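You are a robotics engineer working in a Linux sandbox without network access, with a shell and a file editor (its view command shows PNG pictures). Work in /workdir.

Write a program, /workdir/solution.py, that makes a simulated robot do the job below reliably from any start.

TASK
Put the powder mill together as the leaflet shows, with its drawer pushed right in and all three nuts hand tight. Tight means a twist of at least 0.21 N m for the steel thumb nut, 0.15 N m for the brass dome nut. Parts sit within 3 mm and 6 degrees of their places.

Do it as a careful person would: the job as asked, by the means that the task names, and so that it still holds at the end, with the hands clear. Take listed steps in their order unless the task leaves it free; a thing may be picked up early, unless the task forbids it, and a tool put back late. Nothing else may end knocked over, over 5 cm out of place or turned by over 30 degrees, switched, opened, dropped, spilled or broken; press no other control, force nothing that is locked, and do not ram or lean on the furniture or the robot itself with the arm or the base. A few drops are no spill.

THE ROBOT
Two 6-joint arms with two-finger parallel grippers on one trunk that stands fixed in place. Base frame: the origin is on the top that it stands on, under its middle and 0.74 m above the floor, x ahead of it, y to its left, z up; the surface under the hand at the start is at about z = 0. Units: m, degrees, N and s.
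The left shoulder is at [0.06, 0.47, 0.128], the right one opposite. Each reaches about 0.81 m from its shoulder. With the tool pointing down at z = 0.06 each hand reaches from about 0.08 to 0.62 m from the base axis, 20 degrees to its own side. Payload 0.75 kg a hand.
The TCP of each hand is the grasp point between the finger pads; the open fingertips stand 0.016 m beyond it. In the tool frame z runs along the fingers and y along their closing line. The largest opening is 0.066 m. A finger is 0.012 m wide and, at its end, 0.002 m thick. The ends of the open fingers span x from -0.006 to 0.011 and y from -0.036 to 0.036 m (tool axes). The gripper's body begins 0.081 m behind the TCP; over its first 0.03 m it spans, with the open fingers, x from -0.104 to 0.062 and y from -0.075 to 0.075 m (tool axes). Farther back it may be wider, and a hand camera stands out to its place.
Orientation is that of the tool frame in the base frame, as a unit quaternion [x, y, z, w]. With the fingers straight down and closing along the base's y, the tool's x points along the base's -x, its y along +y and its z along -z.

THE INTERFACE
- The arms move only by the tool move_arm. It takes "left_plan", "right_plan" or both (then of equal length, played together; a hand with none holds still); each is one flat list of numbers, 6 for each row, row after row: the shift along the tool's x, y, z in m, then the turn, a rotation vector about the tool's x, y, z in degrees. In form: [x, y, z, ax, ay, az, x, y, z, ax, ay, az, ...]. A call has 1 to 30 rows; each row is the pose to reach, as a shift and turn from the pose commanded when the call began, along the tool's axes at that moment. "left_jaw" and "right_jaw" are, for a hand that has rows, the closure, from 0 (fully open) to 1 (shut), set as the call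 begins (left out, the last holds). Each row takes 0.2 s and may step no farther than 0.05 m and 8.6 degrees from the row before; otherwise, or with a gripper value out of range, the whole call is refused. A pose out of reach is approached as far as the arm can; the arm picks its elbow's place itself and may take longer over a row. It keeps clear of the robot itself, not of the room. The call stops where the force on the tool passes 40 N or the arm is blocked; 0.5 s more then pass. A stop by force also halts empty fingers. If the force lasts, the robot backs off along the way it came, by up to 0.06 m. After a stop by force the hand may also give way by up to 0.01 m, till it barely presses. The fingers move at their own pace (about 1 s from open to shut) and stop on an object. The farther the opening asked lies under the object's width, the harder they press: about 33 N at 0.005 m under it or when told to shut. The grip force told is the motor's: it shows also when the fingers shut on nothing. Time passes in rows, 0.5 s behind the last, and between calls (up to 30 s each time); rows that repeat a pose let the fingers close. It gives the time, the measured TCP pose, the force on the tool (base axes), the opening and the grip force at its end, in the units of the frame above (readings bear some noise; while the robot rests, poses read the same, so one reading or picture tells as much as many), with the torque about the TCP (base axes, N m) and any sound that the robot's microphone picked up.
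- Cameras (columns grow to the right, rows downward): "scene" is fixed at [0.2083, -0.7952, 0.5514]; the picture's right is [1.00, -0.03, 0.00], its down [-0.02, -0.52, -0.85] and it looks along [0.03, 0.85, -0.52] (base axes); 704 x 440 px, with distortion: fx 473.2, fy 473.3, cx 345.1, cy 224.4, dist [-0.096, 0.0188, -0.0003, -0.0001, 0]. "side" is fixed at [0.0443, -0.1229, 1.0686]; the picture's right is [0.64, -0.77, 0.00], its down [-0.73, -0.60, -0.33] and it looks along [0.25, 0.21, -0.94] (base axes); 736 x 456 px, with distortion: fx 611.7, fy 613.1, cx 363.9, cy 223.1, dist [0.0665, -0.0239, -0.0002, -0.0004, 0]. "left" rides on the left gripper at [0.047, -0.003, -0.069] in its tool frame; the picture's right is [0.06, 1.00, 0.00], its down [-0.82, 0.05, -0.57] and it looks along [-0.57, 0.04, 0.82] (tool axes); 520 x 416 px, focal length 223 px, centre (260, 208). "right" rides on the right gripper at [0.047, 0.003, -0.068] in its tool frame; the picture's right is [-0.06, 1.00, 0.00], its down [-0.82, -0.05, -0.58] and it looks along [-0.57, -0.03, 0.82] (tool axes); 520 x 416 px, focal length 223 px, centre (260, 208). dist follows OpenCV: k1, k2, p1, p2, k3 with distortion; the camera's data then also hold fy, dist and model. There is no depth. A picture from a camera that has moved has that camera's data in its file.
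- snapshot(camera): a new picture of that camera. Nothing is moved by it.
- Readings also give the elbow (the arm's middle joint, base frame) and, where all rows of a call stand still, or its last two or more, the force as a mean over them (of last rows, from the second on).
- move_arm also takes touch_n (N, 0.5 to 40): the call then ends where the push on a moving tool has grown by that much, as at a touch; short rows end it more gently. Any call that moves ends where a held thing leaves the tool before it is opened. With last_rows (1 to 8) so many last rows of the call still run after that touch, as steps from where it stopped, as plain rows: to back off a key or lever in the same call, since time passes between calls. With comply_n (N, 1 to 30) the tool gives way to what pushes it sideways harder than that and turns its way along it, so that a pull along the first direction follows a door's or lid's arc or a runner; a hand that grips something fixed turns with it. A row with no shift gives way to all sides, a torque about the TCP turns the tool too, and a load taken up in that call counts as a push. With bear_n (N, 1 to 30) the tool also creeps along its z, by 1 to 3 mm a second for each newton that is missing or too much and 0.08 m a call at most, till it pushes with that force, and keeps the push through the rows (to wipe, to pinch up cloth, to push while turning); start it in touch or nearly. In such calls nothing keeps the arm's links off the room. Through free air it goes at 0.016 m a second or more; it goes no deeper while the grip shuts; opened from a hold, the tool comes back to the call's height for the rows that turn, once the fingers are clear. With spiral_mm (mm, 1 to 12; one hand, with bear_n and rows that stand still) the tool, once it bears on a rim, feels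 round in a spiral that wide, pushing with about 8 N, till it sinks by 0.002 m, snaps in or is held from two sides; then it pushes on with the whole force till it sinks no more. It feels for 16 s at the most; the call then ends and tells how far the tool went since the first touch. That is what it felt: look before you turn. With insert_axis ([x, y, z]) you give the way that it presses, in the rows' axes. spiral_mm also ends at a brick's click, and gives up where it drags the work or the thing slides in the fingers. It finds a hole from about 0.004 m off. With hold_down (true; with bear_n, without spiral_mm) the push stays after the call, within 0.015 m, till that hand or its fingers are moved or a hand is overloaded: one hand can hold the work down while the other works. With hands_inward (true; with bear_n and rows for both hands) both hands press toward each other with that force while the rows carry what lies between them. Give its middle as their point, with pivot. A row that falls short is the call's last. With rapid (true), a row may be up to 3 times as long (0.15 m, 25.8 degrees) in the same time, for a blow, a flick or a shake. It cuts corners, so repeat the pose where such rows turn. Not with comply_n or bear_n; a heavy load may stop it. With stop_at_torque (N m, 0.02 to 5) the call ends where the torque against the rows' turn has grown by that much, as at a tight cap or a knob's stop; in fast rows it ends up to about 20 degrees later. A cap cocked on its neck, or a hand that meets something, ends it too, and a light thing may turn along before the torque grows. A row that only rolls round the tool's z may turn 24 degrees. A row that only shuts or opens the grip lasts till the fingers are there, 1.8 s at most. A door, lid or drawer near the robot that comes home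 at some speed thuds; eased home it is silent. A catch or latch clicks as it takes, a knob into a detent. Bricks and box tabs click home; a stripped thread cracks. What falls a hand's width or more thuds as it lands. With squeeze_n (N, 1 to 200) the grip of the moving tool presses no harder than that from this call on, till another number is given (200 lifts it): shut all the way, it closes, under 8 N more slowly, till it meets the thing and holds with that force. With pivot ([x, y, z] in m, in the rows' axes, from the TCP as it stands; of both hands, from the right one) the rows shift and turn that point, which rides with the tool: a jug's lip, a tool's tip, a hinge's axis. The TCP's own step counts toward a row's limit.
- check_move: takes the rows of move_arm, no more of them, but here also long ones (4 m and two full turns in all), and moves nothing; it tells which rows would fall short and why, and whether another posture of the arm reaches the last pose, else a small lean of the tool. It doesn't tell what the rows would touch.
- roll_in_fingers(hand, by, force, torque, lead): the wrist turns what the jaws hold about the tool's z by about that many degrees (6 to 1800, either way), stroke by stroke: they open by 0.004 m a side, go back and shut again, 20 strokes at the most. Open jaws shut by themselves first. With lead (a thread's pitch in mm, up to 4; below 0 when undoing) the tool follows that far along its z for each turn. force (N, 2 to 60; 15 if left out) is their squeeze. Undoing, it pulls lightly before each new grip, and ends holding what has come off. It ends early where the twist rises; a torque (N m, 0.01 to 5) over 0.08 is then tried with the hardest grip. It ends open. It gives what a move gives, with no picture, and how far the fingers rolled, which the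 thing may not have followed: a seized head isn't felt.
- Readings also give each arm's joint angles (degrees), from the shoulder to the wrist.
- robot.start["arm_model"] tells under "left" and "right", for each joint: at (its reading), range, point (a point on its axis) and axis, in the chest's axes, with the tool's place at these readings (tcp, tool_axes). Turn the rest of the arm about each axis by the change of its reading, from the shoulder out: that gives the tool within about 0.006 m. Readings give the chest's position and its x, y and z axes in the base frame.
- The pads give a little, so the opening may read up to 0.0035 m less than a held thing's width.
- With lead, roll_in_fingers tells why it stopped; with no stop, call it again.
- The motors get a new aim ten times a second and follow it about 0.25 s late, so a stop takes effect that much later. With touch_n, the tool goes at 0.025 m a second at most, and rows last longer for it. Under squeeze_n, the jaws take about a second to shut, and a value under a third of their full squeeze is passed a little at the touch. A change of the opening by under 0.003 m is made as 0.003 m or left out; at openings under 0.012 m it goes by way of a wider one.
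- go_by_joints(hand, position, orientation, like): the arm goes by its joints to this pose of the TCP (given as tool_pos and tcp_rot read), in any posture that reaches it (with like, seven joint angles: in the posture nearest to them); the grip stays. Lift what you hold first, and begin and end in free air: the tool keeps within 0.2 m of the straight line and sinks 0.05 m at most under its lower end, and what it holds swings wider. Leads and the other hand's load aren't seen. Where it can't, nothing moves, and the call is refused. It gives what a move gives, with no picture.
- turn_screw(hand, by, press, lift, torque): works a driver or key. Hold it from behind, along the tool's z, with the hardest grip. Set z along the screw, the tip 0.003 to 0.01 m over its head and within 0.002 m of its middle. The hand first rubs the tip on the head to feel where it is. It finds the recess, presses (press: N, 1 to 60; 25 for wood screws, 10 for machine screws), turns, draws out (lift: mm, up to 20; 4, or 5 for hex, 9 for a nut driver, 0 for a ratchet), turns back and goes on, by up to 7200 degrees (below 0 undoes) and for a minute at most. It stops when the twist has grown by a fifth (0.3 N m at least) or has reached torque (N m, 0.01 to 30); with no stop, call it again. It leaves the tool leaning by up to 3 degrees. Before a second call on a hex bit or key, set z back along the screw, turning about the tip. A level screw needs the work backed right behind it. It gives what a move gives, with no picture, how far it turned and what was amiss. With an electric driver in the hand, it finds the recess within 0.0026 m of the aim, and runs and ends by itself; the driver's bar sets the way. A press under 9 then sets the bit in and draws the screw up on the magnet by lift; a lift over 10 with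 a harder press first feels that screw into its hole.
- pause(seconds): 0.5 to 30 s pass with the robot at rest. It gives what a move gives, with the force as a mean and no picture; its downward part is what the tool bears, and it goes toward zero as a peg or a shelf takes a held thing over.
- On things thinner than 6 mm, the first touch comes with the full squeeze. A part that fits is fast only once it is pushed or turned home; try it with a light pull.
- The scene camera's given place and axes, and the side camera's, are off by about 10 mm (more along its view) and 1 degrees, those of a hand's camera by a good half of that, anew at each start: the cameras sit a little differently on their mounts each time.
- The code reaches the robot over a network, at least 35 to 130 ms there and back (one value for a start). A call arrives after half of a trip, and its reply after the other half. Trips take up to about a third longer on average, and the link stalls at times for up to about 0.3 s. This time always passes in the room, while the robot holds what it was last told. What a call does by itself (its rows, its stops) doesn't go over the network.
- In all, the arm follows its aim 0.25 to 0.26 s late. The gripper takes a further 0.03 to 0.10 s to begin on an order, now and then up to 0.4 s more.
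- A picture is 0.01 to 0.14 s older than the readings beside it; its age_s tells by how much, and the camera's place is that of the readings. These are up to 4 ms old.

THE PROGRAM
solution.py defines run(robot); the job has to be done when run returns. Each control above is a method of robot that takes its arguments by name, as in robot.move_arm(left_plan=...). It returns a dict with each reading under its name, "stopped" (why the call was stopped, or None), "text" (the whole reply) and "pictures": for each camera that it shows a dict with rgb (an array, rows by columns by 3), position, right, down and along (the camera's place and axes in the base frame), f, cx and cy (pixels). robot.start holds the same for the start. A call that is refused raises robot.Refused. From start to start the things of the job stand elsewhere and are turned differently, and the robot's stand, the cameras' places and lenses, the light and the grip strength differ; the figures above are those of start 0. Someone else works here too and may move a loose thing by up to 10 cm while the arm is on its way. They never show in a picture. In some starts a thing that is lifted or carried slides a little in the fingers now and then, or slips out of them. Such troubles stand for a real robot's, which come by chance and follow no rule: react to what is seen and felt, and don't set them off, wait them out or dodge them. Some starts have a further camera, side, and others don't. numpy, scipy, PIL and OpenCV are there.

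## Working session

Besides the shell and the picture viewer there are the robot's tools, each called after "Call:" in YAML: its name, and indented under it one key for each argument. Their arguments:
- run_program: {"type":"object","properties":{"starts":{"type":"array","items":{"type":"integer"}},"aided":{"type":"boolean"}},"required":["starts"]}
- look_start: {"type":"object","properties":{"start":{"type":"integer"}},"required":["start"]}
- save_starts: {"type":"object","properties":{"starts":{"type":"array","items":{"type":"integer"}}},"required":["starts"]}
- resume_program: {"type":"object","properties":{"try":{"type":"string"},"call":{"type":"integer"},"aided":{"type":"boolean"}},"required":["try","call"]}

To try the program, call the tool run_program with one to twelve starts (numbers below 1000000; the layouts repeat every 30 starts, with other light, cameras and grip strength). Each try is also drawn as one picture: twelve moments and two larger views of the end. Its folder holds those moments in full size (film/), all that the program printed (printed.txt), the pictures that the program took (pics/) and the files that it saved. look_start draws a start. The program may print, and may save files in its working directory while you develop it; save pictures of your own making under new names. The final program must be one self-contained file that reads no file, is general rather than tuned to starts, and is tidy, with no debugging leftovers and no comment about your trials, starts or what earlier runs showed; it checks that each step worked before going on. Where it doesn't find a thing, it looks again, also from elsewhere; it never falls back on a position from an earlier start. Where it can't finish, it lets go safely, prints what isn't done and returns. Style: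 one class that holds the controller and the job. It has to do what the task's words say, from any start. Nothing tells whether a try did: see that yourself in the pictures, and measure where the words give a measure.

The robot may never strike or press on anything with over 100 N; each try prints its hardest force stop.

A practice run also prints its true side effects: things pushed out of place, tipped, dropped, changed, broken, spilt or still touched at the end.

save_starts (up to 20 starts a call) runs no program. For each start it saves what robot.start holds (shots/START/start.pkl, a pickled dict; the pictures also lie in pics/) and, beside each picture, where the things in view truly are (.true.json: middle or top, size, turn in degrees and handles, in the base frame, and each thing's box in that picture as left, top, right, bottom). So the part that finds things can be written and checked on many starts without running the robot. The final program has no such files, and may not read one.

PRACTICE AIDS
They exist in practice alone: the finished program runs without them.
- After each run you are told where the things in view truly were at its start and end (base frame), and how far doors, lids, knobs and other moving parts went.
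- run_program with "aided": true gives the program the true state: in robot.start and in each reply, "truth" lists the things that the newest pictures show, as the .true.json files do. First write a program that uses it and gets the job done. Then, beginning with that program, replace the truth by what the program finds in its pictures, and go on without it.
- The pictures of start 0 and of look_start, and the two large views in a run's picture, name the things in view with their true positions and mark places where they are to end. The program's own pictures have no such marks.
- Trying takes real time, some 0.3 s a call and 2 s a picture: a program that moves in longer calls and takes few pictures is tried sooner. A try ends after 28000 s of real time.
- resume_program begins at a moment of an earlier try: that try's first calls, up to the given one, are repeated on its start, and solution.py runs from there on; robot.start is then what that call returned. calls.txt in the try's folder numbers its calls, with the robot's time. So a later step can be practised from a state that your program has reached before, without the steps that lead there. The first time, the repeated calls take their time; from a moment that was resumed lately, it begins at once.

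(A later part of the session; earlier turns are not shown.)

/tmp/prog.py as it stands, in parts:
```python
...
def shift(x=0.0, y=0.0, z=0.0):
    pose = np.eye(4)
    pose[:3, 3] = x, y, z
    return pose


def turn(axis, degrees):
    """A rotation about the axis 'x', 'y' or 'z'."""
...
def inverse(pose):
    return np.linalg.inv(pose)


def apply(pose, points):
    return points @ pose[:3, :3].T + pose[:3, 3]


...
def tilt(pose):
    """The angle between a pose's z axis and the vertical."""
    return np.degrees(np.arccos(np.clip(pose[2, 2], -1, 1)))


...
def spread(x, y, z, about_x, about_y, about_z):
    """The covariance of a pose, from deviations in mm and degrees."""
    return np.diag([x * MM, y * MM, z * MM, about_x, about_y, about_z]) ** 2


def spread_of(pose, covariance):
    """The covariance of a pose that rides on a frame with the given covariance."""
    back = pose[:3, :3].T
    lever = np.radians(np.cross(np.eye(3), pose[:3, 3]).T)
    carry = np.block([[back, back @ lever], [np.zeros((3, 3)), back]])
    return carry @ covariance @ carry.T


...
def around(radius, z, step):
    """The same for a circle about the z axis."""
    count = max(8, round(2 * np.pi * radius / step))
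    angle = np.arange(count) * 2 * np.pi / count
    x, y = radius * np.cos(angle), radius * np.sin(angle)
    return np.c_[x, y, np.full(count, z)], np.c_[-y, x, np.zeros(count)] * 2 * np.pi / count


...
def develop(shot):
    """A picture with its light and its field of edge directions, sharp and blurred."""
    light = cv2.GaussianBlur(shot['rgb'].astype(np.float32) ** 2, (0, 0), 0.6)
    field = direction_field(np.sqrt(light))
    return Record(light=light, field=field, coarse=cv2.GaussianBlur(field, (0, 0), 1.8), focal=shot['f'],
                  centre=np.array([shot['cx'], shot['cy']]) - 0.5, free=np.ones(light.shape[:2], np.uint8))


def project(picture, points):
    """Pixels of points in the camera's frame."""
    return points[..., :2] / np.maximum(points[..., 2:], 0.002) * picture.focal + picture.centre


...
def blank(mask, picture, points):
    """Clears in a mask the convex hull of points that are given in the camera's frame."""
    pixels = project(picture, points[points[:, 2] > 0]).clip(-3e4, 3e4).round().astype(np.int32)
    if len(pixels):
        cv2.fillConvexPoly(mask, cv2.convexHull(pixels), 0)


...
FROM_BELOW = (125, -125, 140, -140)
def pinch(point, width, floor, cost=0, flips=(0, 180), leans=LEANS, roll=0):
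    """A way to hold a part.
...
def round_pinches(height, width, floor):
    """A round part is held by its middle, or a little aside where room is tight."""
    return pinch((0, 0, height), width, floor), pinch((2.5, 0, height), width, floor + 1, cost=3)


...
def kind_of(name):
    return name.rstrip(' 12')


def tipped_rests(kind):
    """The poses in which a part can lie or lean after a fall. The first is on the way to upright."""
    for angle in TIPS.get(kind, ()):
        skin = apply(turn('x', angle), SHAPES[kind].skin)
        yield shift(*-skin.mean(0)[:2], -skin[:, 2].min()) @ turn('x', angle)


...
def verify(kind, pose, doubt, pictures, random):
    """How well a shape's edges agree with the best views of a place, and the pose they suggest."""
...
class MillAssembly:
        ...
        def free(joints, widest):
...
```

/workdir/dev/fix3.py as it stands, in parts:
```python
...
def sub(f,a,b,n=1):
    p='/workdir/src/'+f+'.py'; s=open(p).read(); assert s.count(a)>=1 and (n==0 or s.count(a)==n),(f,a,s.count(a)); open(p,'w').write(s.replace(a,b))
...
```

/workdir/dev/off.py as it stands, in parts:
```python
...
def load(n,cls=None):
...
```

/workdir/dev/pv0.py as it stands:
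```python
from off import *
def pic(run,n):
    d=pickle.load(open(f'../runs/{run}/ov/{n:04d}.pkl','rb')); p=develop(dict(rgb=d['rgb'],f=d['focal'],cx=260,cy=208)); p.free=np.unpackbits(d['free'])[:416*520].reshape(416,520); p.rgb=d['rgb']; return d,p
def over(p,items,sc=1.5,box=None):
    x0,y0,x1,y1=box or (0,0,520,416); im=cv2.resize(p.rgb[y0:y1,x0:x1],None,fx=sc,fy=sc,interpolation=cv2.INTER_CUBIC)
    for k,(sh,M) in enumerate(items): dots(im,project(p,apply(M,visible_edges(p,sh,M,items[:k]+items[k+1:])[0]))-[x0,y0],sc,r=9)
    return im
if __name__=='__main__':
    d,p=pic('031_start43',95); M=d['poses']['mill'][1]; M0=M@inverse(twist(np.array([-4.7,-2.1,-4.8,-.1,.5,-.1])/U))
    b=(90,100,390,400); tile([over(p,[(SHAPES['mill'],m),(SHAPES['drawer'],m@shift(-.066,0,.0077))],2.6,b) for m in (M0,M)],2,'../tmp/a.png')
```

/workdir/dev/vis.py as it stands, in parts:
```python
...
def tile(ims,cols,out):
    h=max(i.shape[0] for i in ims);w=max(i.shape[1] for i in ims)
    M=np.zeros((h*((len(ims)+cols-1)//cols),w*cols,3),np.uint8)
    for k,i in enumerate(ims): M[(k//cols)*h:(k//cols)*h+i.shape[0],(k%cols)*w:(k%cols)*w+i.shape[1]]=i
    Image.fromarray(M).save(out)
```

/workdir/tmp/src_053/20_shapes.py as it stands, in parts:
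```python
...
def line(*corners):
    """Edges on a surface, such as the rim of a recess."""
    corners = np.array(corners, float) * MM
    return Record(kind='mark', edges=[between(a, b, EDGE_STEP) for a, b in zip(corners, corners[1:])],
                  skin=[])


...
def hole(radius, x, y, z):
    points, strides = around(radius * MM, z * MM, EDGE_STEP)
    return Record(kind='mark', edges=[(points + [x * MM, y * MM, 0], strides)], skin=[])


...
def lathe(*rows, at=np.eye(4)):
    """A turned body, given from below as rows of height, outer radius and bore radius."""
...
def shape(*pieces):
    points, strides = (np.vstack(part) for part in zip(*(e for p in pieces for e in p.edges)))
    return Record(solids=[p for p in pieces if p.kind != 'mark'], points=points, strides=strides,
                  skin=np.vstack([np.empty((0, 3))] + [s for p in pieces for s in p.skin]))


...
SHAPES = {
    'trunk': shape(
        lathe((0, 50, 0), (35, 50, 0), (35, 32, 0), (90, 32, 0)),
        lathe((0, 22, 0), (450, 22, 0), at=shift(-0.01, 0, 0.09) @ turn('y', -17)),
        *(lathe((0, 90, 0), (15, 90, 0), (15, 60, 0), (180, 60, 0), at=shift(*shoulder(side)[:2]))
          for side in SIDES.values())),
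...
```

```bash
cd /workdir/dev; python - <<'E'
from fix3 import sub
sub('20_shapes',"(21.4, 3.4, 0), (22, 0, 0))),","(21.4, 3.4, 0), (22, 0, 0)),\n        hole(3.8, 0, 0, 0)),")
sub('36_parts',"'dome nut': (90,)}","'dome nut': (90, 135)}")
sub('36_parts',"""*round_pinches(7, 25, 2), thread=7, near=1.8),""","""*round_pinches(7, 25, 2),
                         pinch((0, 0, 5), 25, -99, leans=FROM_BELOW), thread=7, near=1.8),""")
E
cat off.py | head -8; sed -n 1,75p ../src/20_shapes.py
cat > dn3.py <<'E'
from pv0 import *
from multiprocessing import Pool
S=pickle.load(open('../tmp/dn2.pkl','rb'))
def one(s):
    run,n,name,tt,bt=s; d,p=pic(run,n); p.camera=d['cam']; kind=kind_of(name); pose=d['cam']@d['poses'][name][1]; rnd=np.random.default_rng(1)
    middle=shift(*apply(pose,SHAPES[kind].skin.mean(0))[:2]+rnd.normal(0,.002,2)); out=[]
    for rest in [np.eye(4),*tipped_rests(kind)]:
        out.append(max((verify(kind,middle@turn('z',a)@rest,spread_of(rest,spread(3,3,.5,1,1,7)),[p],rnd) for a in range(0,360,20)),key=lambda f:f[0]))
    return out
if __name__=='__main__':
    S=[s for k,s in enumerate(S) if s[3]>20 or k%5==0]
    R=Pool(6).map(one,S); ims=[]; up={}
    for s,r in zip(S,R):
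        a=[round(float(x[0]),2) for x in r]
        if s[3]>20 or np.argmax(a):
            print(s,a); d,p=pic(*s[:2]); M=inverse(d['cam'])@r[np.argmax(a)][1]; sh=SHAPES[kind_of(s[2])]; c=project(p,apply(M,sh.skin.mean(0))).astype(int).clip(45,370)
            ims.append(over(p,[(sh,M)],2.2,(c[0]-45,c[1]-45,c[0]+45,c[1]+45)))
        else: up.setdefault(kind_of(s[2]),[]).append((a[0],a[0]-max(a[1:])))
    for k,v in up.items(): print(k,len(v),np.percentile(v,[0,10,50],axis=0).T.round(2).tolist())
    tile(ims[:32],8,'../tmp/a.png')
E
time python dn3.py
```

```text
"""offline access to the whole program"""
import glob as _g
exec(compile(''.join(open(_f).read() for _f in sorted(_g.glob('/workdir/src/[1-9]*.py'))),'prog','exec'))
open('/tmp/prog.py','w').write(''.join(open(_f).read() for _f in sorted(_g.glob('/workdir/src/[1-9]*.py'))))
import pickle, json, sys, time
from PIL import Image
from lib import tile,dots
np.set_printoptions(linewidth=200,suppress=True,precision=2)

# ---------------------------------------------------------------------------- shapes

EDGE_STEP = 0.8 * MM
SKIN_STEP = 1.5 * MM


def between(start, end, step):
    """Evenly spaced points from start to end, and the step from each to the next."""
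    count = max(2, round(np.linalg.norm(end - start) / step))
    stride = (end - start) / count
    return start + np.outer(np.arange(count) + 0.5, stride), np.tile(stride, (count, 1))


def around(radius, z, step):
    """The same for a circle about the z axis."""
    count = max(8, round(2 * np.pi * radius / step))
    angle = np.arange(count) * 2 * np.pi / count
    x, y = radius * np.cos(angle), radius * np.sin(angle)
    return np.c_[x, y, np.full(count, z)], np.c_[-y, x, np.zeros(count)] * 2 * np.pi / count


def line(*corners):
    """Edges on a surface, such as the rim of a recess."""
    corners = np.array(corners, float) * MM
    return Record(kind='mark', edges=[between(a, b, EDGE_STEP) for a, b in zip(corners, corners[1:])],
                  skin=[])


def loop(*corners):
    return line(*corners, corners[0])


def hole(radius, x, y, z):
    points, strides = around(radius * MM, z * MM, EDGE_STEP)
    return Record(kind='mark', edges=[(points + [x * MM, y * MM, 0], strides)], skin=[])


def block(x, y, z, at=np.eye(4), taper=1.0):
    """A box, given by its extent along each axis; its width changes by a factor along x."""
    def placed(points):
        points[:, 1] *= np.interp(points[:, 0], (low[0], high[0]), (1, taper))
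        return apply(at, points)

    low, high = np.array([x, y, z], float).T * MM
    corners = np.array(list(itertools.product(x, y, z))) * MM
    edges = [between(*placed(np.array(ends)), EDGE_STEP) for ends in itertools.combinations(corners, 2)
             if np.count_nonzero(ends[0] - ends[1]) == 1]
    axes = [np.linspace(a, b, int((b - a) / SKIN_STEP) + 2) for a, b in zip(low, high)]
    grid = np.stack(np.meshgrid(*axes), -1).reshape(-1, 3)
    skin = placed(grid[((grid == low) | (grid == high)).any(1)])
    return Record(kind='block', at=at, taper=taper, low=low, high=high, edges=edges, skin=[skin])


def lathe(*rows, at=np.eye(4)):
    """A turned body, given from below as rows of height, outer radius and bore radius."""
    rows = np.array(rows, float) * MM
    outside, inside = rows[:, [0, 1]], rows[::-1, [0, 2]]
    profile = np.vstack([outside, inside])
    profile = profile[np.any(profile != np.roll(profile, 1, 0), 1)]
    edges, skin = [], []
    for before, here, after in zip(np.roll(profile, 1, 0), profile, np.roll(profile, -1, 0)):
        a, b = here - before, after - here
        if here[1] > 0 and a @ b < 0.85 * np.linalg.norm(a) * np.linalg.norm(b):
            points, strides = around(here[1], here[0], EDGE_STEP)
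            edges.append((apply(at, points), strides @ at[:3, :3].T))
        skin += [apply(at, around(radius, z, SKIN_STEP)[0])
                 for z, radius in [here, *between(here, after, SKIN_STEP)[0]]]
    widest = rows[:, 1].max()
    return Record(kind='lathe', rows=rows, at=at, edges=edges, skin=skin,
                  low=np.array([-widest, -widest, rows[0, 0]]),
                  high=np.array([widest, widest, rows[-1, 0]]))


def shape(*pieces):
('035_start73', 369, 'thumb nut 1', 180, 0) [0.57, 0.3]
('035_start75', 389, 'thumb nut 1', 180, 0) [0.44, 0.27]
('035_start75', 421, 'thumb nut 1', 180, 0) [0.41, 0.25]
('035_start75', 454, 'thumb nut 1', 180, 0) [0.38, 0.23]
('035_start75', 486, 'thumb nut 1', 180, 0) [0.35, 0.24]
('035_start75', 516, 'thumb nut 1', 180, 0) [0.37, 0.22]
('035_start77', 598, 'collar', 90, 91) [0.33, 0.61]
('041_start101', 316, 'thumb nut 2', 180, 0) [0.8, 0.36]
('041_start101', 325, 'thumb nut 2', 180, 179) [0.85, 0.32]
('041_start101', 350, 'thumb nut 2', 90, 91) [0.26, 0.54]
('041_start98', 333, 'thumb nut 2', 180, 0) [0.72, 0.39]
('041_start98', 343, 'thumb nut 2', 180, 179) [0.85, 0.31]
('041_start98', 369, 'thumb nut 2', 90, 90) [0.24, 0.4]
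('043_start155', 340, 'thumb nut 2', 180, 0) [0.77, 0.35]
('043_start155', 349, 'thumb nut 2', 180, 179) [0.83, 0.34]
('043_start155', 373, 'thumb nut 2', 90, 90) [0.36, 0.58]
('054_start304', 704, 'dome nut', 136, 0) [0.57, 0.38, 0.71]
('054_start316', 800, 'dome nut', 90, 0) [0.46, 0.47, 0.42]
('054_start327', 726, 'dome nut', 90, 0) [0.53, 0.42, 0.44]
('054_start327', 967, 'dome nut', 90, 0) [0.48, 0.39, 0.41]
('054_start327', 1064, 'dome nut', 90, 0) [0.52, 0.44, 0.45]
('054_start327', 1281, 'dome nut', 136, 0) [0.52, 0.38, 0.68]
ring burr 37 [[0.56, 0.64, 0.75], [0.19, 0.26, 0.32]]
dome nut 22 [[0.56, 0.63, 0.72], [0.14, 0.15, 0.18]]
thumb nut 47 [[0.41, 0.49, 0.7], [0.13, 0.22, 0.35]]
collar 15 [[0.71, 0.73, 0.8], [0.23, 0.28, 0.3]]
real	2m22.210s
user	4m21.806s
sys	0m17.228s
```

View /workdir/tmp/a.png

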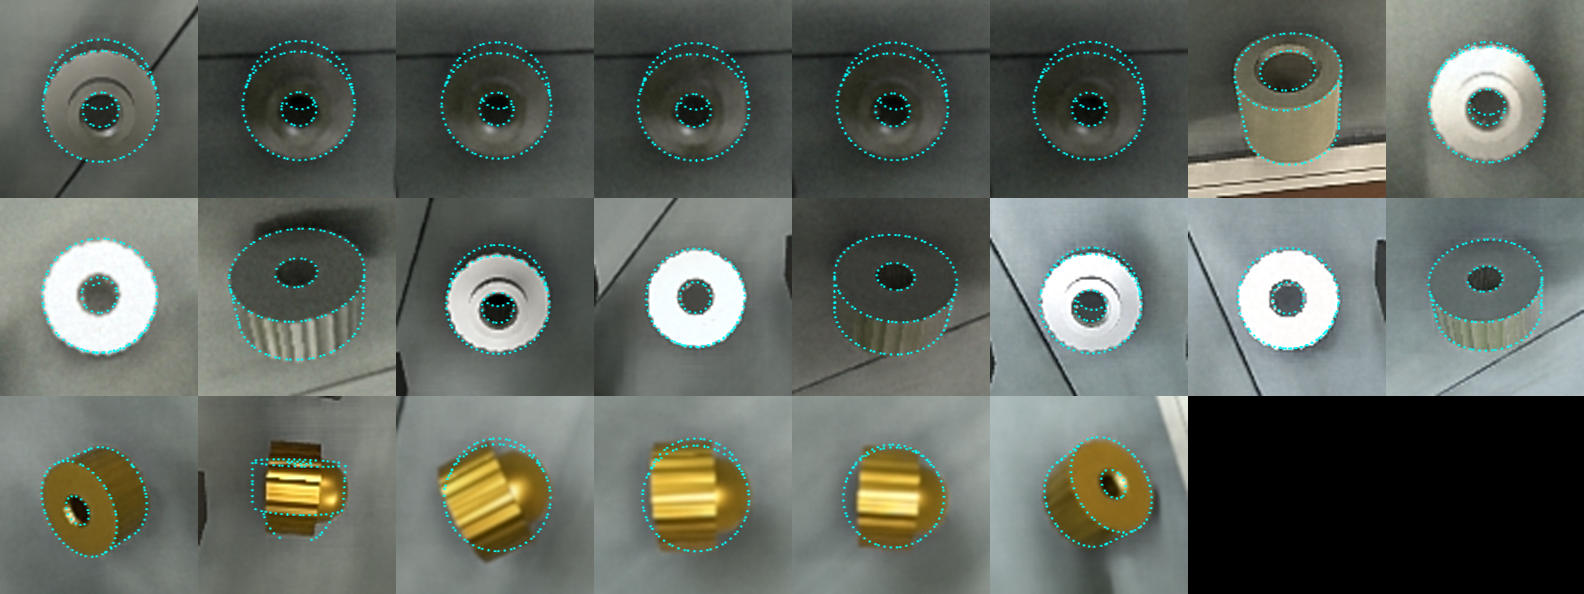

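```bash
cd /workdir/dev; sed -n 75,84p ../src/20_shapes.py; cat > dn4.py <<'E'
from pv0 import *
from multiprocessing import Pool
cv2.setNumThreads(1)
S=pickle.load(open('../tmp/dn2.pkl','rb'))
body=lathe((0, 12.5, 0), (12, 12.5, 0), (12, 9.8, 0), (16.2, 8.9, 0), (19.7, 6.3, 0),(21.4, 3.4, 0), (22, 0, 0))
for n in(12,24): SHAPES[f'k{n}']=shape(body,hole(3.8,0,0,0),*(line((12.5*np.cos(a),12.5*np.sin(a),1),(12.5*np.cos(a),12.5*np.sin(a),11)) for a in np.arange(n)*2*np.pi/n))
def iou(p,pose):
    out=np.ones(p.free.shape,np.uint8); sk=SHAPES['dome nut'].skin
    blank(out,p,apply(inverse(p.camera)@pose,sk))
    y=p.light[...,1]>2.2*p.light[...,2]; near=cv2.dilate(1-out,np.ones((15,15)))>0
    return (y&(out==0)).sum()/((y|(out==0))&near).sum()
def one(s):
    run,n,name,tt,bt=s; d,p=pic(run,n); p.camera=d['cam']; kind=kind_of(name); pose=d['cam']@d['poses'][name][1]; rnd=np.random.default_rng(1)
    middle=shift(*apply(pose,SHAPES[kind].skin.mean(0))[:2]+rnd.normal(0,.002,2)); out=[]
    for k in('k12','k24'):
      out.append([max(verify(k,middle@turn('z',a)@rest,spread_of(rest,spread(3,3,.5,1,1,7)),[p],rnd)[0] for a in range(0,360,20 if tilt(rest) else 120)) for rest in [np.eye(4),*tipped_rests(kind)]])
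    F=[[verify(kind,middle@turn('z',a)@rest,spread_of(rest,spread(3,3,.5,1,1,7)),[p],rnd) for a in range(0,360,20 if tilt(rest) else 120)] for rest in [np.eye(4),*tipped_rests(kind)]]
    out.append([max(iou(p,f[1]) for f in G) for G in F])
    return np.round(out,2).tolist()
if __name__=='__main__':
    S=[s for s in S if s[2]=='dome nut']; S=[s for k,s in enumerate(S) if s[3]>20 or k%6==0]
    for s,r in zip(S,Pool(4).map(one,S)): print(s[0],s[1],s[3],*r)
E
nproc; time OMP_NUM_THREADS=1 OPENBLAS_NUM_THREADS=1 python dn4.py
```

```text
def shape(*pieces):
    points, strides = (np.vstack(part) for part in zip(*(e for p in pieces for e in p.edges)))
    return Record(solids=[p for p in pieces if p.kind != 'mark'], points=points, strides=strides,
                  skin=np.vstack([np.empty((0, 3))] + [s for p in pieces for s in p.skin]))


def contour(solid, eye):
    """The edges along which a turned body curves away from the eye."""
    x, y, height = apply(inverse(solid.at), eye)
    for (z0, r0, _), (z1, r1, _) in zip(solid.rows, solid.rows[1:]):
2
031_start44 646 0 [0.69, 0.43, 0.54] [0.64, 0.44, 0.51] [0.92, 0.87, 0.88]
031_start51 577 0 [0.63, 0.34, 0.42] [0.6, 0.33, 0.41] [0.92, 0.85, 0.87]
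033_start56 549 0 [0.6, 0.36, 0.44] [0.55, 0.34, 0.43] [0.85, 0.85, 0.82]
033_start63 543 0 [0.63, 0.39, 0.53] [0.58, 0.38, 0.53] [0.95, 0.88, 0.89]
035_start79 755 0 [0.7, 0.37, 0.36] [0.7, 0.36, 0.32] [0.94, 0.85, 0.8]
039_start85 648 0 [0.63, 0.35, 0.43] [0.59, 0.35, 0.4] [0.9, 0.88, 0.86]
039_start93 599 0 [0.68, 0.4, 0.55] [0.62, 0.41, 0.56] [0.95, 0.88, 0.88]
041_start94 576 0 [0.62, 0.39, 0.5] [0.59, 0.39, 0.49] [0.94, 0.88, 0.87]
042_start105 529 0 [0.66, 0.33, 0.45] [0.61, 0.33, 0.42] [0.89, 0.87, 0.86]
042_start113 579 0 [0.68, 0.37, 0.52] [0.66, 0.36, 0.47] [0.84, 0.82, 0.81]
043_start118 526 0 [0.78, 0.41, 0.4] [0.78, 0.43, 0.37] [0.96, 0.88, 0.85]
043_start157 820 0 [0.72, 0.37, 0.39] [0.72, 0.34, 0.36] [0.94, 0.85, 0.81]
053_start181 564 0 [0.61, 0.32, 0.37] [0.62, 0.34, 0.36] [0.92, 0.88, 0.86]
053_start247 557 0 [0.69, 0.38, 0.36] [0.69, 0.34, 0.34] [0.93, 0.87, 0.82]
054_start304 704 136 [0.57, 0.32, 0.63] [0.56, 0.32, 0.59] [0.88, 0.88, 0.9]
054_start316 659 0 [0.8, 0.43, 0.52] [0.8, 0.44, 0.47] [0.96, 0.85, 0.85]
054_start316 800 90 [0.45, 0.49, 0.34] [0.45, 0.55, 0.34] [0.82, 0.87, 0.74]
054_start327 726 90 [0.53, 0.54, 0.39] [0.53, 0.62, 0.36] [0.83, 0.85, 0.78]
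054_start327 967 90 [0.48, 0.49, 0.36] [0.48, 0.57, 0.32] [0.82, 0.84, 0.77]
054_start327 1064 90 [0.52, 0.49, 0.39] [0.52, 0.53, 0.35] [0.81, 0.85, 0.72]
054_start327 1281 136 [0.52, 0.33, 0.62] [0.52, 0.36, 0.59] [0.89, 0.86, 0.89]
real	0m53.008s
user	1m38.553s
sys	0m4.496s
```

```bash
cd /workdir/dev; cat > dn5.py <<'E'
from dn4 import *
def twin(p):
    m=np.float32(p.light[...,1]>2.5*p.light[...,2]); q=develop(dict(rgb=np.dstack([m*60]*3),f=p.focal,cx=260,cy=208)); q.free=p.free; q.camera=p.camera; return q
def sil(p,pose):
    sk=SHAPES['dome nut'].skin; out=np.ones(p.free.shape,np.uint8)
    for part in(sk[sk[:,2]<.0121],sk[np.hypot(sk[:,0],sk[:,1])<.0099]): blank(out,p,apply(inverse(p.camera)@pose,part))
    return 1-out
def one(s):
    run,n,name,tt,bt=s; d,p=pic(run,n); p.camera=d['cam']; kind=kind_of(name); pose=d['cam']@d['poses'][name][1]; rnd=np.random.default_rng(1); q=twin(p)
    middle=shift(*apply(pose,SHAPES[kind].skin.mean(0))[:2]+rnd.normal(0,.002,2)); out=[]
    for k,P in((kind,[q]),(kind,[p,q])):
      out.append([max(verify(k,middle@turn('z',a)@rest,spread_of(rest,spread(3,3,.5,1,1,7)),P,rnd)[0] for a in range(0,360,20 if tilt(rest) else 120)) for rest in [np.eye(4),*tipped_rests(kind)]])
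    y=np.float32(p.light[...,1]>2.5*p.light[...,2]); c=project(p,apply(inverse(p.camera)@middle,np.array([0,0,.01]))).astype(int); Y=y[c[1]-45:c[1]+45,c[0]-45:c[0]+45]
    def iou(pose):
        T=np.float32(sil(p,pose))[c[1]-33:c[1]+33,c[0]-33:c[0]+33]; i=cv2.matchTemplate(Y,T,cv2.TM_CCORR).max(); return i/(Y.sum()+T.sum()-i)
    out.append([max(iou(middle@turn('z',a)@rest) for a in range(0,360,10 if tilt(rest) else 360)) for rest in [np.eye(4),*tipped_rests(kind)]])
    return np.round(np.float64(out),2).tolist()
if __name__=='__main__':
    S=[s for s in S if s[2]=='dome nut']; S=[s for k,s in enumerate(S) if s[3]>20 or k%6==0]
    for s,r in zip(S,Pool(2).map(one,S)): print(s[0],s[1],s[3],*r)
E
time OMP_NUM_THREADS=1 OPENBLAS_NUM_THREADS=1 python dn5.py
```

```text
031_start44 646 0 [0.66, 0.39, 0.5] [0.75, 0.41, 0.56] [0.9, 0.87, 0.88]
031_start51 577 0 [0.66, 0.37, 0.41] [0.69, 0.34, 0.45] [0.91, 0.89, 0.88]
033_start56 549 0 [0.66, 0.38, 0.48] [0.69, 0.38, 0.5] [0.83, 0.86, 0.85]
033_start63 543 0 [0.63, 0.45, 0.5] [0.69, 0.44, 0.54] [0.95, 0.93, 0.89]
035_start79 755 0 [0.79, 0.3, 0.37] [0.81, 0.34, 0.39] [0.93, 0.85, 0.81]
039_start85 648 0 [0.67, 0.4, 0.49] [0.71, 0.38, 0.5] [0.88, 0.88, 0.87]
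039_start93 599 0 [0.62, 0.46, 0.54] [0.72, 0.44, 0.57] [0.96, 0.93, 0.9]
041_start94 576 0 [0.65, 0.41, 0.53] [0.69, 0.4, 0.53] [0.93, 0.91, 0.89]
042_start105 529 0 [0.67, 0.38, 0.48] [0.72, 0.38, 0.49] [0.86, 0.87, 0.87]
042_start113 579 0 [0.67, 0.34, 0.47] [0.73, 0.36, 0.54] [0.82, 0.84, 0.82]
043_start118 526 0 [0.8, 0.32, 0.45] [0.85, 0.38, 0.45] [0.96, 0.86, 0.83]
043_start157 820 0 [0.82, 0.33, 0.42] [0.82, 0.35, 0.42] [0.92, 0.86, 0.81]
053_start181 564 0 [0.72, 0.37, 0.47] [0.71, 0.35, 0.44] [0.92, 0.87, 0.86]
053_start247 557 0 [0.81, 0.34, 0.42] [0.8, 0.35, 0.42] [0.91, 0.85, 0.82]
054_start304 704 136 [0.57, 0.35, 0.58] [0.6, 0.37, 0.67] [0.9, 0.87, 0.89]
054_start316 659 0 [0.81, 0.31, 0.46] [0.86, 0.38, 0.54] [0.95, 0.86, 0.84]
054_start316 800 90 [0.45, 0.52, 0.31] [0.48, 0.48, 0.36] [0.8, 0.85, 0.74]
054_start327 726 90 [0.5, 0.52, 0.31] [0.54, 0.48, 0.38] [0.83, 0.85, 0.77]
054_start327 967 90 [0.41, 0.55, 0.3] [0.47, 0.5, 0.35] [0.81, 0.85, 0.76]
054_start327 1064 90 [0.46, 0.48, 0.3] [0.52, 0.47, 0.39] [0.78, 0.82, 0.7]
054_start327 1281 136 [0.52, 0.31, 0.56] [0.56, 0.36, 0.65] [0.89, 0.86, 0.89]
real	0m50.579s
user	1m23.373s
sys	0m4.477s
```

```bash
cd /workdir/dev; cat > dn6.py <<'E'
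from dn5 import *
ims=[];im2=[]
for s in [s for s in S if s[2]=='dome nut' and s[3]==90]:
    run,n,name,tt,bt=s; d,p=pic(run,n); p.camera=d['cam']; kind=name; pose=d['cam']@d['poses'][name][1]; rnd=np.random.default_rng(1); q=twin(p); q.rgb=np.uint8(np.sqrt(q.light)*3)
    middle=shift(*apply(pose,SHAPES[kind].skin.mean(0))[:2]); rest=next(tipped_rests(kind))
    a,P=max((verify(kind,middle@turn('z',a)@rest,spread_of(rest,spread(3,3,.5,1,1,7)),[q],rnd) for a in range(0,360,20)),key=lambda f:f[0])
    M=inverse(d['cam'])@P; sh=SHAPES[kind]; c=project(p,apply(M,sh.skin.mean(0))).astype(int); b=(c[0]-40,c[1]-40,c[0]+40,c[1]+40)
    ims.append(over(p,[(sh,M)],4.5,b)); im2.append(over(q,[(sh,M)],4.5,b))
tile(ims+im2,4,'../tmp/a.png')
E
python dn6.py
```

```text
(no output)
```

View /workdir/tmp/a.png

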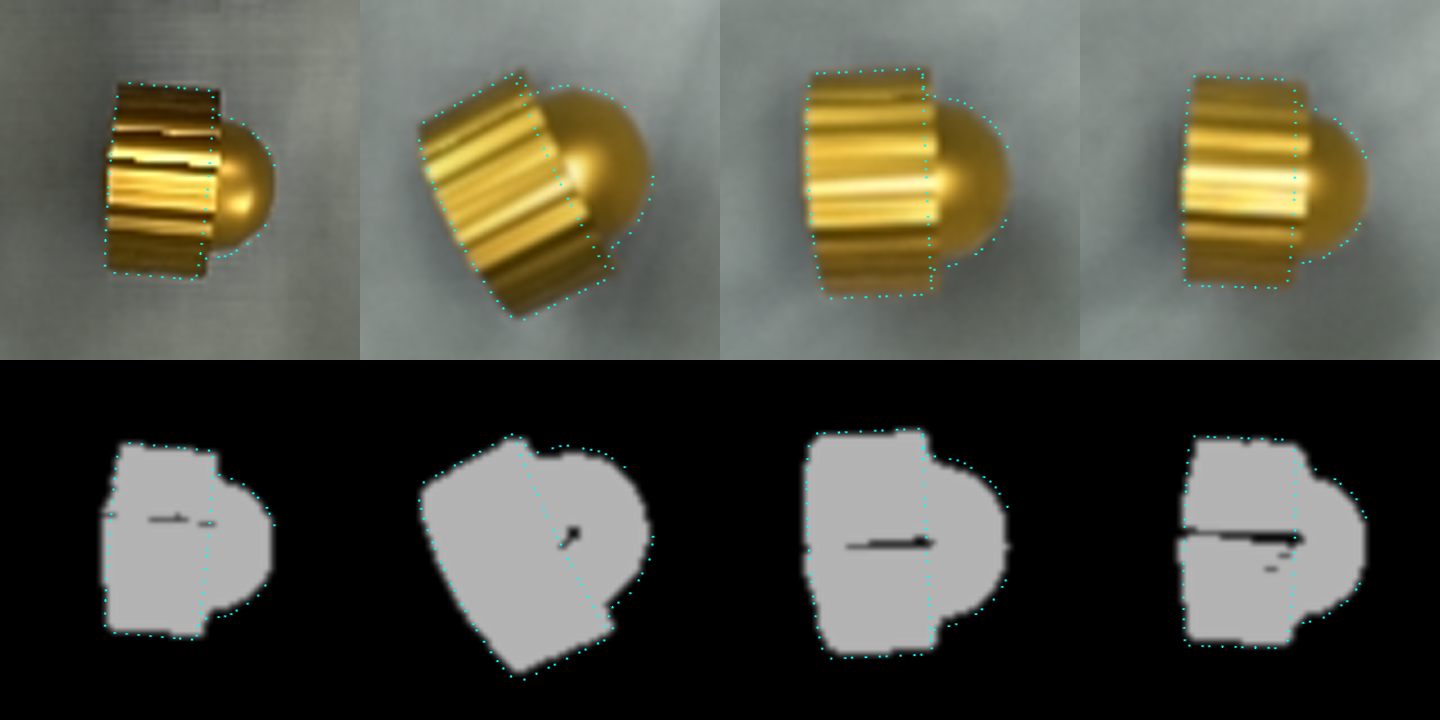

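```bash
cd /workdir/dev; cat > dn7.py <<'E'
from dn5 import *
body=lathe((0, 12.2, 0), (13, 12.2, 0), (13, 9.3, 0), (16.6, 8.5, 0), (19.7, 6.2, 0),(21.4, 3.4, 0), (22, 0, 0))
for n in(24,40): SHAPES[f'k{n}']=shape(body,hole(3.8,0,0,0),*(line((12.2*np.cos(a),12.2*np.sin(a),1),(12.2*np.cos(a),12.2*np.sin(a),12)) for a in np.arange(n)*2*np.pi/n))
ways=around(1,0,.2)[0][:,:2]
def one(s):
    run,n,name,tt,bt=s; d,p=pic(run,n); p.camera=d['cam']; kind=kind_of(name); pose=d['cam']@d['poses'][name][1]; rnd=np.random.default_rng(1)
    middle=shift(*apply(pose,SHAPES[kind].skin.mean(0))[:2]+rnd.normal(0,.002,2)); out=[]
    for k,P in(('k24',[p]),('k40',[p])):
      out.append([max(verify(k,middle@turn('z',a)@rest,spread_of(rest,spread(3,3,.5,1,1,7)),P,rnd)[0] for a in range(0,360,20 if tilt(rest) else 120)) for rest in [np.eye(4),*tipped_rests(kind)]])
    lab=cv2.connectedComponents(np.uint8(p.light[...,1]>2.5*p.light[...,2]))[1]; px=project(p,apply(inverse(p.camera)@middle,SHAPES[kind].skin)).astype(int); l=lab[px[:,1],px[:,0]]
    blob=np.argwhere(lab==np.bincount(l[l>0]).argmax())[:,::-1]
    def mis(pose):
        e=(blob@ways.T).max(0)-(project(p,apply(inverse(p.camera)@pose,SHAPES[kind].skin))@ways.T).max(0); return np.linalg.norm(np.fft.rfft(e)[2:])*2**.5/len(ways)
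    out.append([min(mis(middle@turn('z',a)@rest) for a in range(0,360,10 if tilt(rest) else 360)) for rest in [np.eye(4),*tipped_rests(kind)]])
    return np.round(np.float64(out),2).tolist()
if __name__=='__main__':
    S=[s for s in S if s[2]=='dome nut']; S=[s for k,s in enumerate(S) if s[3]>20 or k%6==0]
    for s,r in zip(S,Pool(2).map(one,S)): print(s[0],s[1],s[3],*r)
E
time OMP_NUM_THREADS=1 OPENBLAS_NUM_THREADS=1 python dn7.py
```

```text
031_start44 646 0 [0.63, 0.44, 0.51] [0.56, 0.46, 0.48] [0.46, 1.05, 0.48]
031_start51 577 0 [0.6, 0.33, 0.41] [0.55, 0.33, 0.39] [0.43, 0.94, 0.99]
033_start56 549 0 [0.55, 0.33, 0.45] [0.5, 0.33, 0.41] [0.44, 0.81, 0.6]
033_start63 543 0 [0.55, 0.41, 0.57] [0.5, 0.4, 0.57] [0.78, 0.96, 1.01]
035_start79 755 0 [0.69, 0.37, 0.32] [0.69, 0.38, 0.31] [0.43, 1.92, 0.69]
039_start85 648 0 [0.57, 0.36, 0.43] [0.54, 0.34, 0.39] [0.37, 0.83, 0.69]
039_start93 599 0 [0.59, 0.41, 0.57] [0.52, 0.39, 0.58] [0.48, 0.79, 0.81]
041_start94 576 0 [0.57, 0.38, 0.51] [0.52, 0.36, 0.52] [0.33, 0.73, 0.84]
042_start105 529 0 [0.6, 0.32, 0.46] [0.56, 0.33, 0.41] [0.43, 0.84, 0.62]
042_start113 579 0 [0.66, 0.37, 0.49] [0.62, 0.38, 0.44] [0.65, 1.09, 0.59]
043_start118 526 0 [0.78, 0.42, 0.37] [0.77, 0.41, 0.37] [0.27, 1.8, 0.56]
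043_start157 820 0 [0.72, 0.34, 0.35] [0.72, 0.33, 0.34] [0.26, 1.69, 0.57]
053_start181 564 0 [0.6, 0.31, 0.37] [0.6, 0.33, 0.35] [0.85, 1.56, 0.69]
053_start247 557 0 [0.68, 0.34, 0.33] [0.68, 0.33, 0.33] [0.35, 1.51, 0.46]
054_start304 704 136 [0.5, 0.31, 0.56] [0.5, 0.28, 0.52] [0.7, 1.63, 0.44]
054_start316 659 0 [0.8, 0.45, 0.45] [0.8, 0.45, 0.39] [0.19, 1.69, 0.54]
054_start316 800 90 [0.45, 0.61, 0.36] [0.45, 0.64, 0.39] [1.78, 0.65, 1.46]
054_start327 726 90 [0.53, 0.69, 0.37] [0.53, 0.68, 0.39] [1.89, 0.64, 1.1]
054_start327 967 90 [0.48, 0.64, 0.33] [0.48, 0.68, 0.37] [1.83, 0.67, 1.38]
054_start327 1064 90 [0.52, 0.6, 0.35] [0.52, 0.65, 0.37] [1.85, 0.73, 1.62]
054_start327 1281 136 [0.45, 0.31, 0.57] [0.45, 0.28, 0.53] [0.9, 1.77, 0.55]
real	0m37.799s
user	1m3.097s
sys	0m2.498s
```

```bash
cd /workdir; ls; wc -l src/*.py; diff -r src tmp/src_053
```

```text
dev
pics
runs
shots
solution.py
src
start0
tmp
  180 src/10_head.py
  204 src/20_shapes.py
  135 src/30_vision.py
   33 src/35_map.py
  108 src/36_parts.py
  170 src/37_find.py
  225 src/40_state.py
  128 src/50_motion.py
  174 src/60_plan.py
  107 src/65_survey.py
  226 src/70_handle.py
  311 src/80_job.py
 2001 total
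diff -r src/20_shapes.py tmp/src_053/20_shapes.py
162,163c162
<               (21.4, 3.4, 0), (22, 0, 0)),
<         hole(3.8, 0, 0, 0)),
---
>               (21.4, 3.4, 0), (22, 0, 0))),
diff -r src/36_parts.py tmp/src_053/36_parts.py
55,56c55
<     'dome nut': handling(ANY_TURN, 178, (13,), *round_pinches(7, 25, 2),
<                          pinch((0, 0, 5), 25, -99, leans=FROM_BELOW), thread=7, near=1.8),
---
>     'dome nut': handling(ANY_TURN, 178, (13,), *round_pinches(7, 25, 2), thread=7, near=1.8),
62c61
<         'thumb nut': (90,), 'collar': (90,), 'crank': (85, -85), 'dome nut': (90, 135)}
---
>         'thumb nut': (90,), 'collar': (90,), 'crank': (85, -85), 'dome nut': (90,)}
```

```bash
cd /workdir; cat src/70_handle.py
```

```text
    # ------------------------------------------------------------------ taking and putting

    def see(self, arm, part, moved, least):
        """Whether a new picture shows the part about where it is thought to be.

        The dome nut also has to look yellow, as the crank's hub under it has much the same outline.
        """
        picture = self.look(arm)
        found = self.find(part, picture, least, moved, (1, 3))
        if found and part.kind == 'dome nut':
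            core = apply(inverse(picture.camera) @ self.pose(part), part.shape.skin * [0.6, 0.6, 1])
            _, green, blue = np.median(sample(picture.light, project(picture, core)[None])[0], axis=0)
            return green > 4 * blue
        return found

    def take(self, part, grip):
        """Comes down round a part, correcting by pictures, and shuts the fingers on it."""
        def over(lift):
            return shift(z=lift) @ self.pose(part) @ grip.grasp

        arm, hold, self.sought = grip.arm, grip.hold, part.name
        self.attach(part, None, self.pose(part) @ turn('z', grip.turn))
        skin, tipped = apply(self.pose(part), part.shape.skin), tilt(self.pose(part)) > 15
        yaws = tipped or len(HANDLING[part.kind].turns) < 3
        above = min(skin[:, 2].max() - apply(over(0), FINGERTIP * UP)[2], 0.022) + 6 * MM
        doubt = spread_of(shift(*-skin.mean(0)) @ self.pose(part),
                          spread(1, 1, tipped / 2, tipped, tipped, yaws))
        astray = 3 if tipped or part.name in LOOSE_PARTS else 1.2
        self.travel(arm, self.within_reach(arm, over(above + 0.022)), gape(hold))
        for lift, error, least in ((above, astray, 0.35), (0, 0.5, 0.28)):
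            if not self.see(arm, part, error ** 2 * doubt, least - 0.025 * min(self.mishaps, 4)):
                raise Mishap(f'the {part.name} is not where it was')
            self.settle(arm, over(lift), 1.2 * MM, stride=0.012 if lift else 0.006)
        lying = self.pose(part)
        self.set_jaws(arm, 0)
        if not max(0.3 * MM, hold.width - 5 * MM) < arm.width < hold.width + 3 * MM:
            raise Mishap(f'the fingers missed the {part.name}')
        tool = self.pose(arm)
        across = apply(inverse(tool) @ lying, hold.point)[1]
        self.attach(part, arm, tool @ shift(y=-across) @ inverse(tool) @ lying,
                    spread(0.8, 0.8, 0.8, 1.5, 1.5, 1.5 * yaws))
        arm.load, arm.hold, arm.watcher = part, hold, None

    def carry(self, arm, pose):
        """The pose of the tool that brings its load to this pose."""
        return pose @ inverse(self.held(arm))

    def offset(self, part, seat):
        """The twist from a seat to where the part is."""
        return untwist(inverse(seat) @ self.pose(part))

    def check_load(self, arm):
        """Finds the load between the fingers, where it may have slid or swung."""
        slid = spread_of(inverse(PAD) @ self.held(arm), spread(0.7, 0.1, 0.7, 0.4, 2, 0.4))
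        if arm.watcher and self.find(arm.load, self.look(arm.watcher), 0.4, slid, (0.5, 2, 7)):
            self.find(arm.load, self.look(arm), 0.4)
        else:
            self.find(arm.load, self.look(arm), 0.3, slid, (0.5, 2, 7))

    def shows_underside(self, arm):
        """Whether the thumb nut in the fingers is upside down, which can't be told from afar."""
        nut, picture, fits = arm.load, self.look(arm), []
        anchors = nut.anchor, nut.anchor @ shift(z=nut.shape.skin[:, 2].max()) @ DOWN
        for anchor in anchors:
            nut.anchor = anchor
            fits.append(self.fit(nut, picture, FIXED).agreement)
        nut.anchor = anchors[np.argmax(fits)]
        return self.overturned(nut)

    def post_watcher(self, arm):
        """Brings the other hand's camera to where it sees the load swing, if it can get there."""
        watcher, reliefs = self.other(arm), grown(self.relief(hand=arm))
        posts = [shift(*self.pose(arm.load)[:2, 3]) @ turn('z', watcher.side * angle) @ LOOKOUT
                 for angle in range(50, 170, 10)]
        costs = [self.effort(watcher, post, 0, reliefs, gripper_points(OPENING))
                 - 4 * abs(post[:3, 2] @ self.pose(arm)[:3, 1]) for post in posts]
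        if min(costs) < np.inf:
            self.travel(watcher, posts[np.argmin(costs)], OPENING, alone=False)
            arm.watcher = watcher

    def back_out(self, arm):
        """Draws the drawer that a hand holds out of its opening."""
        seat = self.seat('drawer')
        way = DRAWER_OUT - self.offset(arm.load, seat)[0]
        self.slide(arm, shift(*way * seat[:3, 0]) @ self.pose(arm), 3 * MM, free=False)

    def lift(self, arm):
        """Raises the load off the bench, or clear of what it is threaded on in the mill."""
        part, rise = arm.load, 0.03
        off = self.offset(part, self.seat(part.name))
        if part.kind == 'drawer' and np.linalg.norm(off[:2] * [1, 4]) < -DRAWER_OUT:
            self.back_out(arm)
        elif np.linalg.norm(off[:2]) < 0.02:
            rise = HANDLING[part.kind].entries[0] + 0.012 - off[2]
        if rise > 0:
            self.slide(arm, shift(z=rise) @ self.pose(arm))
        if part.kind != 'spindle':
            self.check_load(arm)

    def bring(self, arm, seat, entries):
        """Takes the load over a seat and lines it up anew above each entry."""
        self.travel(arm, self.carry(arm, shift(z=entries[0] + 0.012) @ seat()))
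        arm.watcher = None
        if arm.load.kind == 'spindle':
            self.post_watcher(arm)
        self.check_load(arm)
        for entry in entries:
            self.line_up(arm, lambda: shift(z=entry + 4 * MM) @ seat())

    def line_up(self, arm, place):
        """Holds the load at a place until a picture no longer shows it to be off."""
        for _ in range(3):
            self.settle(arm, self.carry(arm, place()), 0.7 * MM, self.held(arm)[:3, 3])
            self.check_load(arm)
            off = self.offset(arm.load, place())
            if np.linalg.norm(off[:2]) < 1.3 * MM and np.linalg.norm(off[3:]) < 3:
                break

    def press(self, arm, seat, way=-UP, push=5 * MM):
        """Moves the load one way to a pose and by push beyond, or until something stops it.

        Returns how far short of the pose it is.
        """
        left = goal = way @ (seat - self.pose(arm.load))[:3, 3]
        while goal > -push and left - goal < max(push, 5.5 * MM):
            goal = max(goal - 4 * MM, -push)
            tool = self.carry(arm, shift(*-goal * way) @ seat)
            if way[2] < -0.9:
                self.creep(arm, tool, self.held(arm)[:3, 3], free=False)
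            else:
                self.slide(arm, tool, 2.5 * MM, free=False)
            left = way @ (seat - self.pose(arm.load))[:3, 3]
            if left - goal > 2.5 * MM and -way[2] * arm.force[2] > FIRM_PUSH:
                break
        return left

    def lower(self, arm, seat, near, tries=NUDGES, push=5 * MM):
        """Lowers the load on to its seat; where it catches, backs off and tries a little aside.

        A small gap that outlasts many tries is more likely misjudged than real.
        """
        left = None
        for count, aside in enumerate(tries):
            if count:
                self.slide(arm, shift(z=4 * MM) @ self.pose(arm), free=False)
                self.check_load(arm)
                self.line_up(arm, lambda: seat() @ aside @ shift(z=left + 4 * MM))
            left = self.press(arm, seat() @ aside, push=push)
            self.check_load(arm)
            left = min(left, self.offset(arm.load, seat())[2])
            if left < near * min(1 + count / 20, 1.5):
                return
        raise Mishap(f'the {arm.load.name} does not go down')

    def let_go(self, arm):
        part, arm.load = arm.load, None
        self.attach(part, None, self.pose(part))
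        return part

    def lose_load(self, arm):
        """Notes where to look first for a load that has slipped: on its seat, if it was over that."""
        part = self.let_go(arm)
        seat = self.seat(part.name) @ shift(z=HANDLING[part.kind].thread)
        off = self.offset(part, seat)
        if np.linalg.norm(off[:2]) < 0.01:
            self.attach(part, self.things['mill'], seat @ turn('z', off[5]))
        elif part.kind == 'spindle':
            self.attach(part, None, self.spindle_stand())
        raise Mishap(f'the {part.name} slipped out of the fingers')

    def release(self, arm):
        """Opens the fingers and raises them; one that lies under the part is first drawn out."""
        self.let_go(arm)
        self.set_jaws(arm, ajar(arm.hold))
        if arm.hold.roll:
            self.slide(arm, self.pose(arm) @ shift(z=-0.025), 4 * MM)
        self.rise(arm, 0.035)

    def set_down(self, arm, spot):
        """Puts the load on a free spot of the bench. The bar, set on a slant, sinks flat."""
        part = arm.load
        self.bring(arm, lambda: spot, [0.013])
        self.lower(arm, lambda: spot, 8 * MM, push=2 * MM)
        self.release(arm)
        self.attach(part, None, shift(*spot[:2, 3]) @ turn('z', heading(spot)) if arm.hold.roll else spot)

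    def move_on_bench(self, part, relay):
        self.take(part, relay.grip)
        self.lift(relay.grip.arm)
        self.set_down(relay.grip.arm, relay.spot)

    def set_aside(self, part):
        """Moves a part to a free spot, if it can be taken. Returns whether it could."""
        relay = self.plan_relay(part, self.rate_grips(part, [], 0, HANDLING[part.kind].pinches), onward=False)
        if relay.cost < np.inf:
            self.move_on_bench(part, relay)
        return relay.cost < np.inf

    def loose_parts(self):
        return [self.things[name] for name in LOOSE_PARTS if self.things[name].parent is None]

    def fetch(self, part, seats):
        """Takes a part with a grip that suits one of the seats, moving things first if need be."""
        way = HANDLING[part.kind]
        for _ in range(4):
            if self.overturned(part):
                self.set_aside(part)
            grips = self.rate_grips(part, seats, way.entries[0] + 0.012, way.pinches)
            grip = min(grips, key=lambda grip: grip.cost + grip.take + grip.put)
            cost = grip.cost + grip.take + grip.put
            relay = self.plan_relay(part, grips) if cost > 7 and part.name in LOOSE_PARTS else None
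            if relay and relay.cost + 1.5 < cost:
                self.move_on_bench(part, relay)
            elif cost < np.inf:
                self.take(part, grip)
                if not (part.kind in self.upset & {'thumb nut'} and self.shows_underside(grip.arm)):
                    self.lift(grip.arm)
                    return grip
                self.release(grip.arm)
            else:
                near = [other for other in self.loose_parts() if other is not part
                        and np.linalg.norm(self.offset(other, self.pose(part))[:3]) < 0.13]
                if not any(self.set_aside(other) for other in self.random.permutation(near)):
                    break
        raise Mishap(f'there is no way to take the {part.name}')
```

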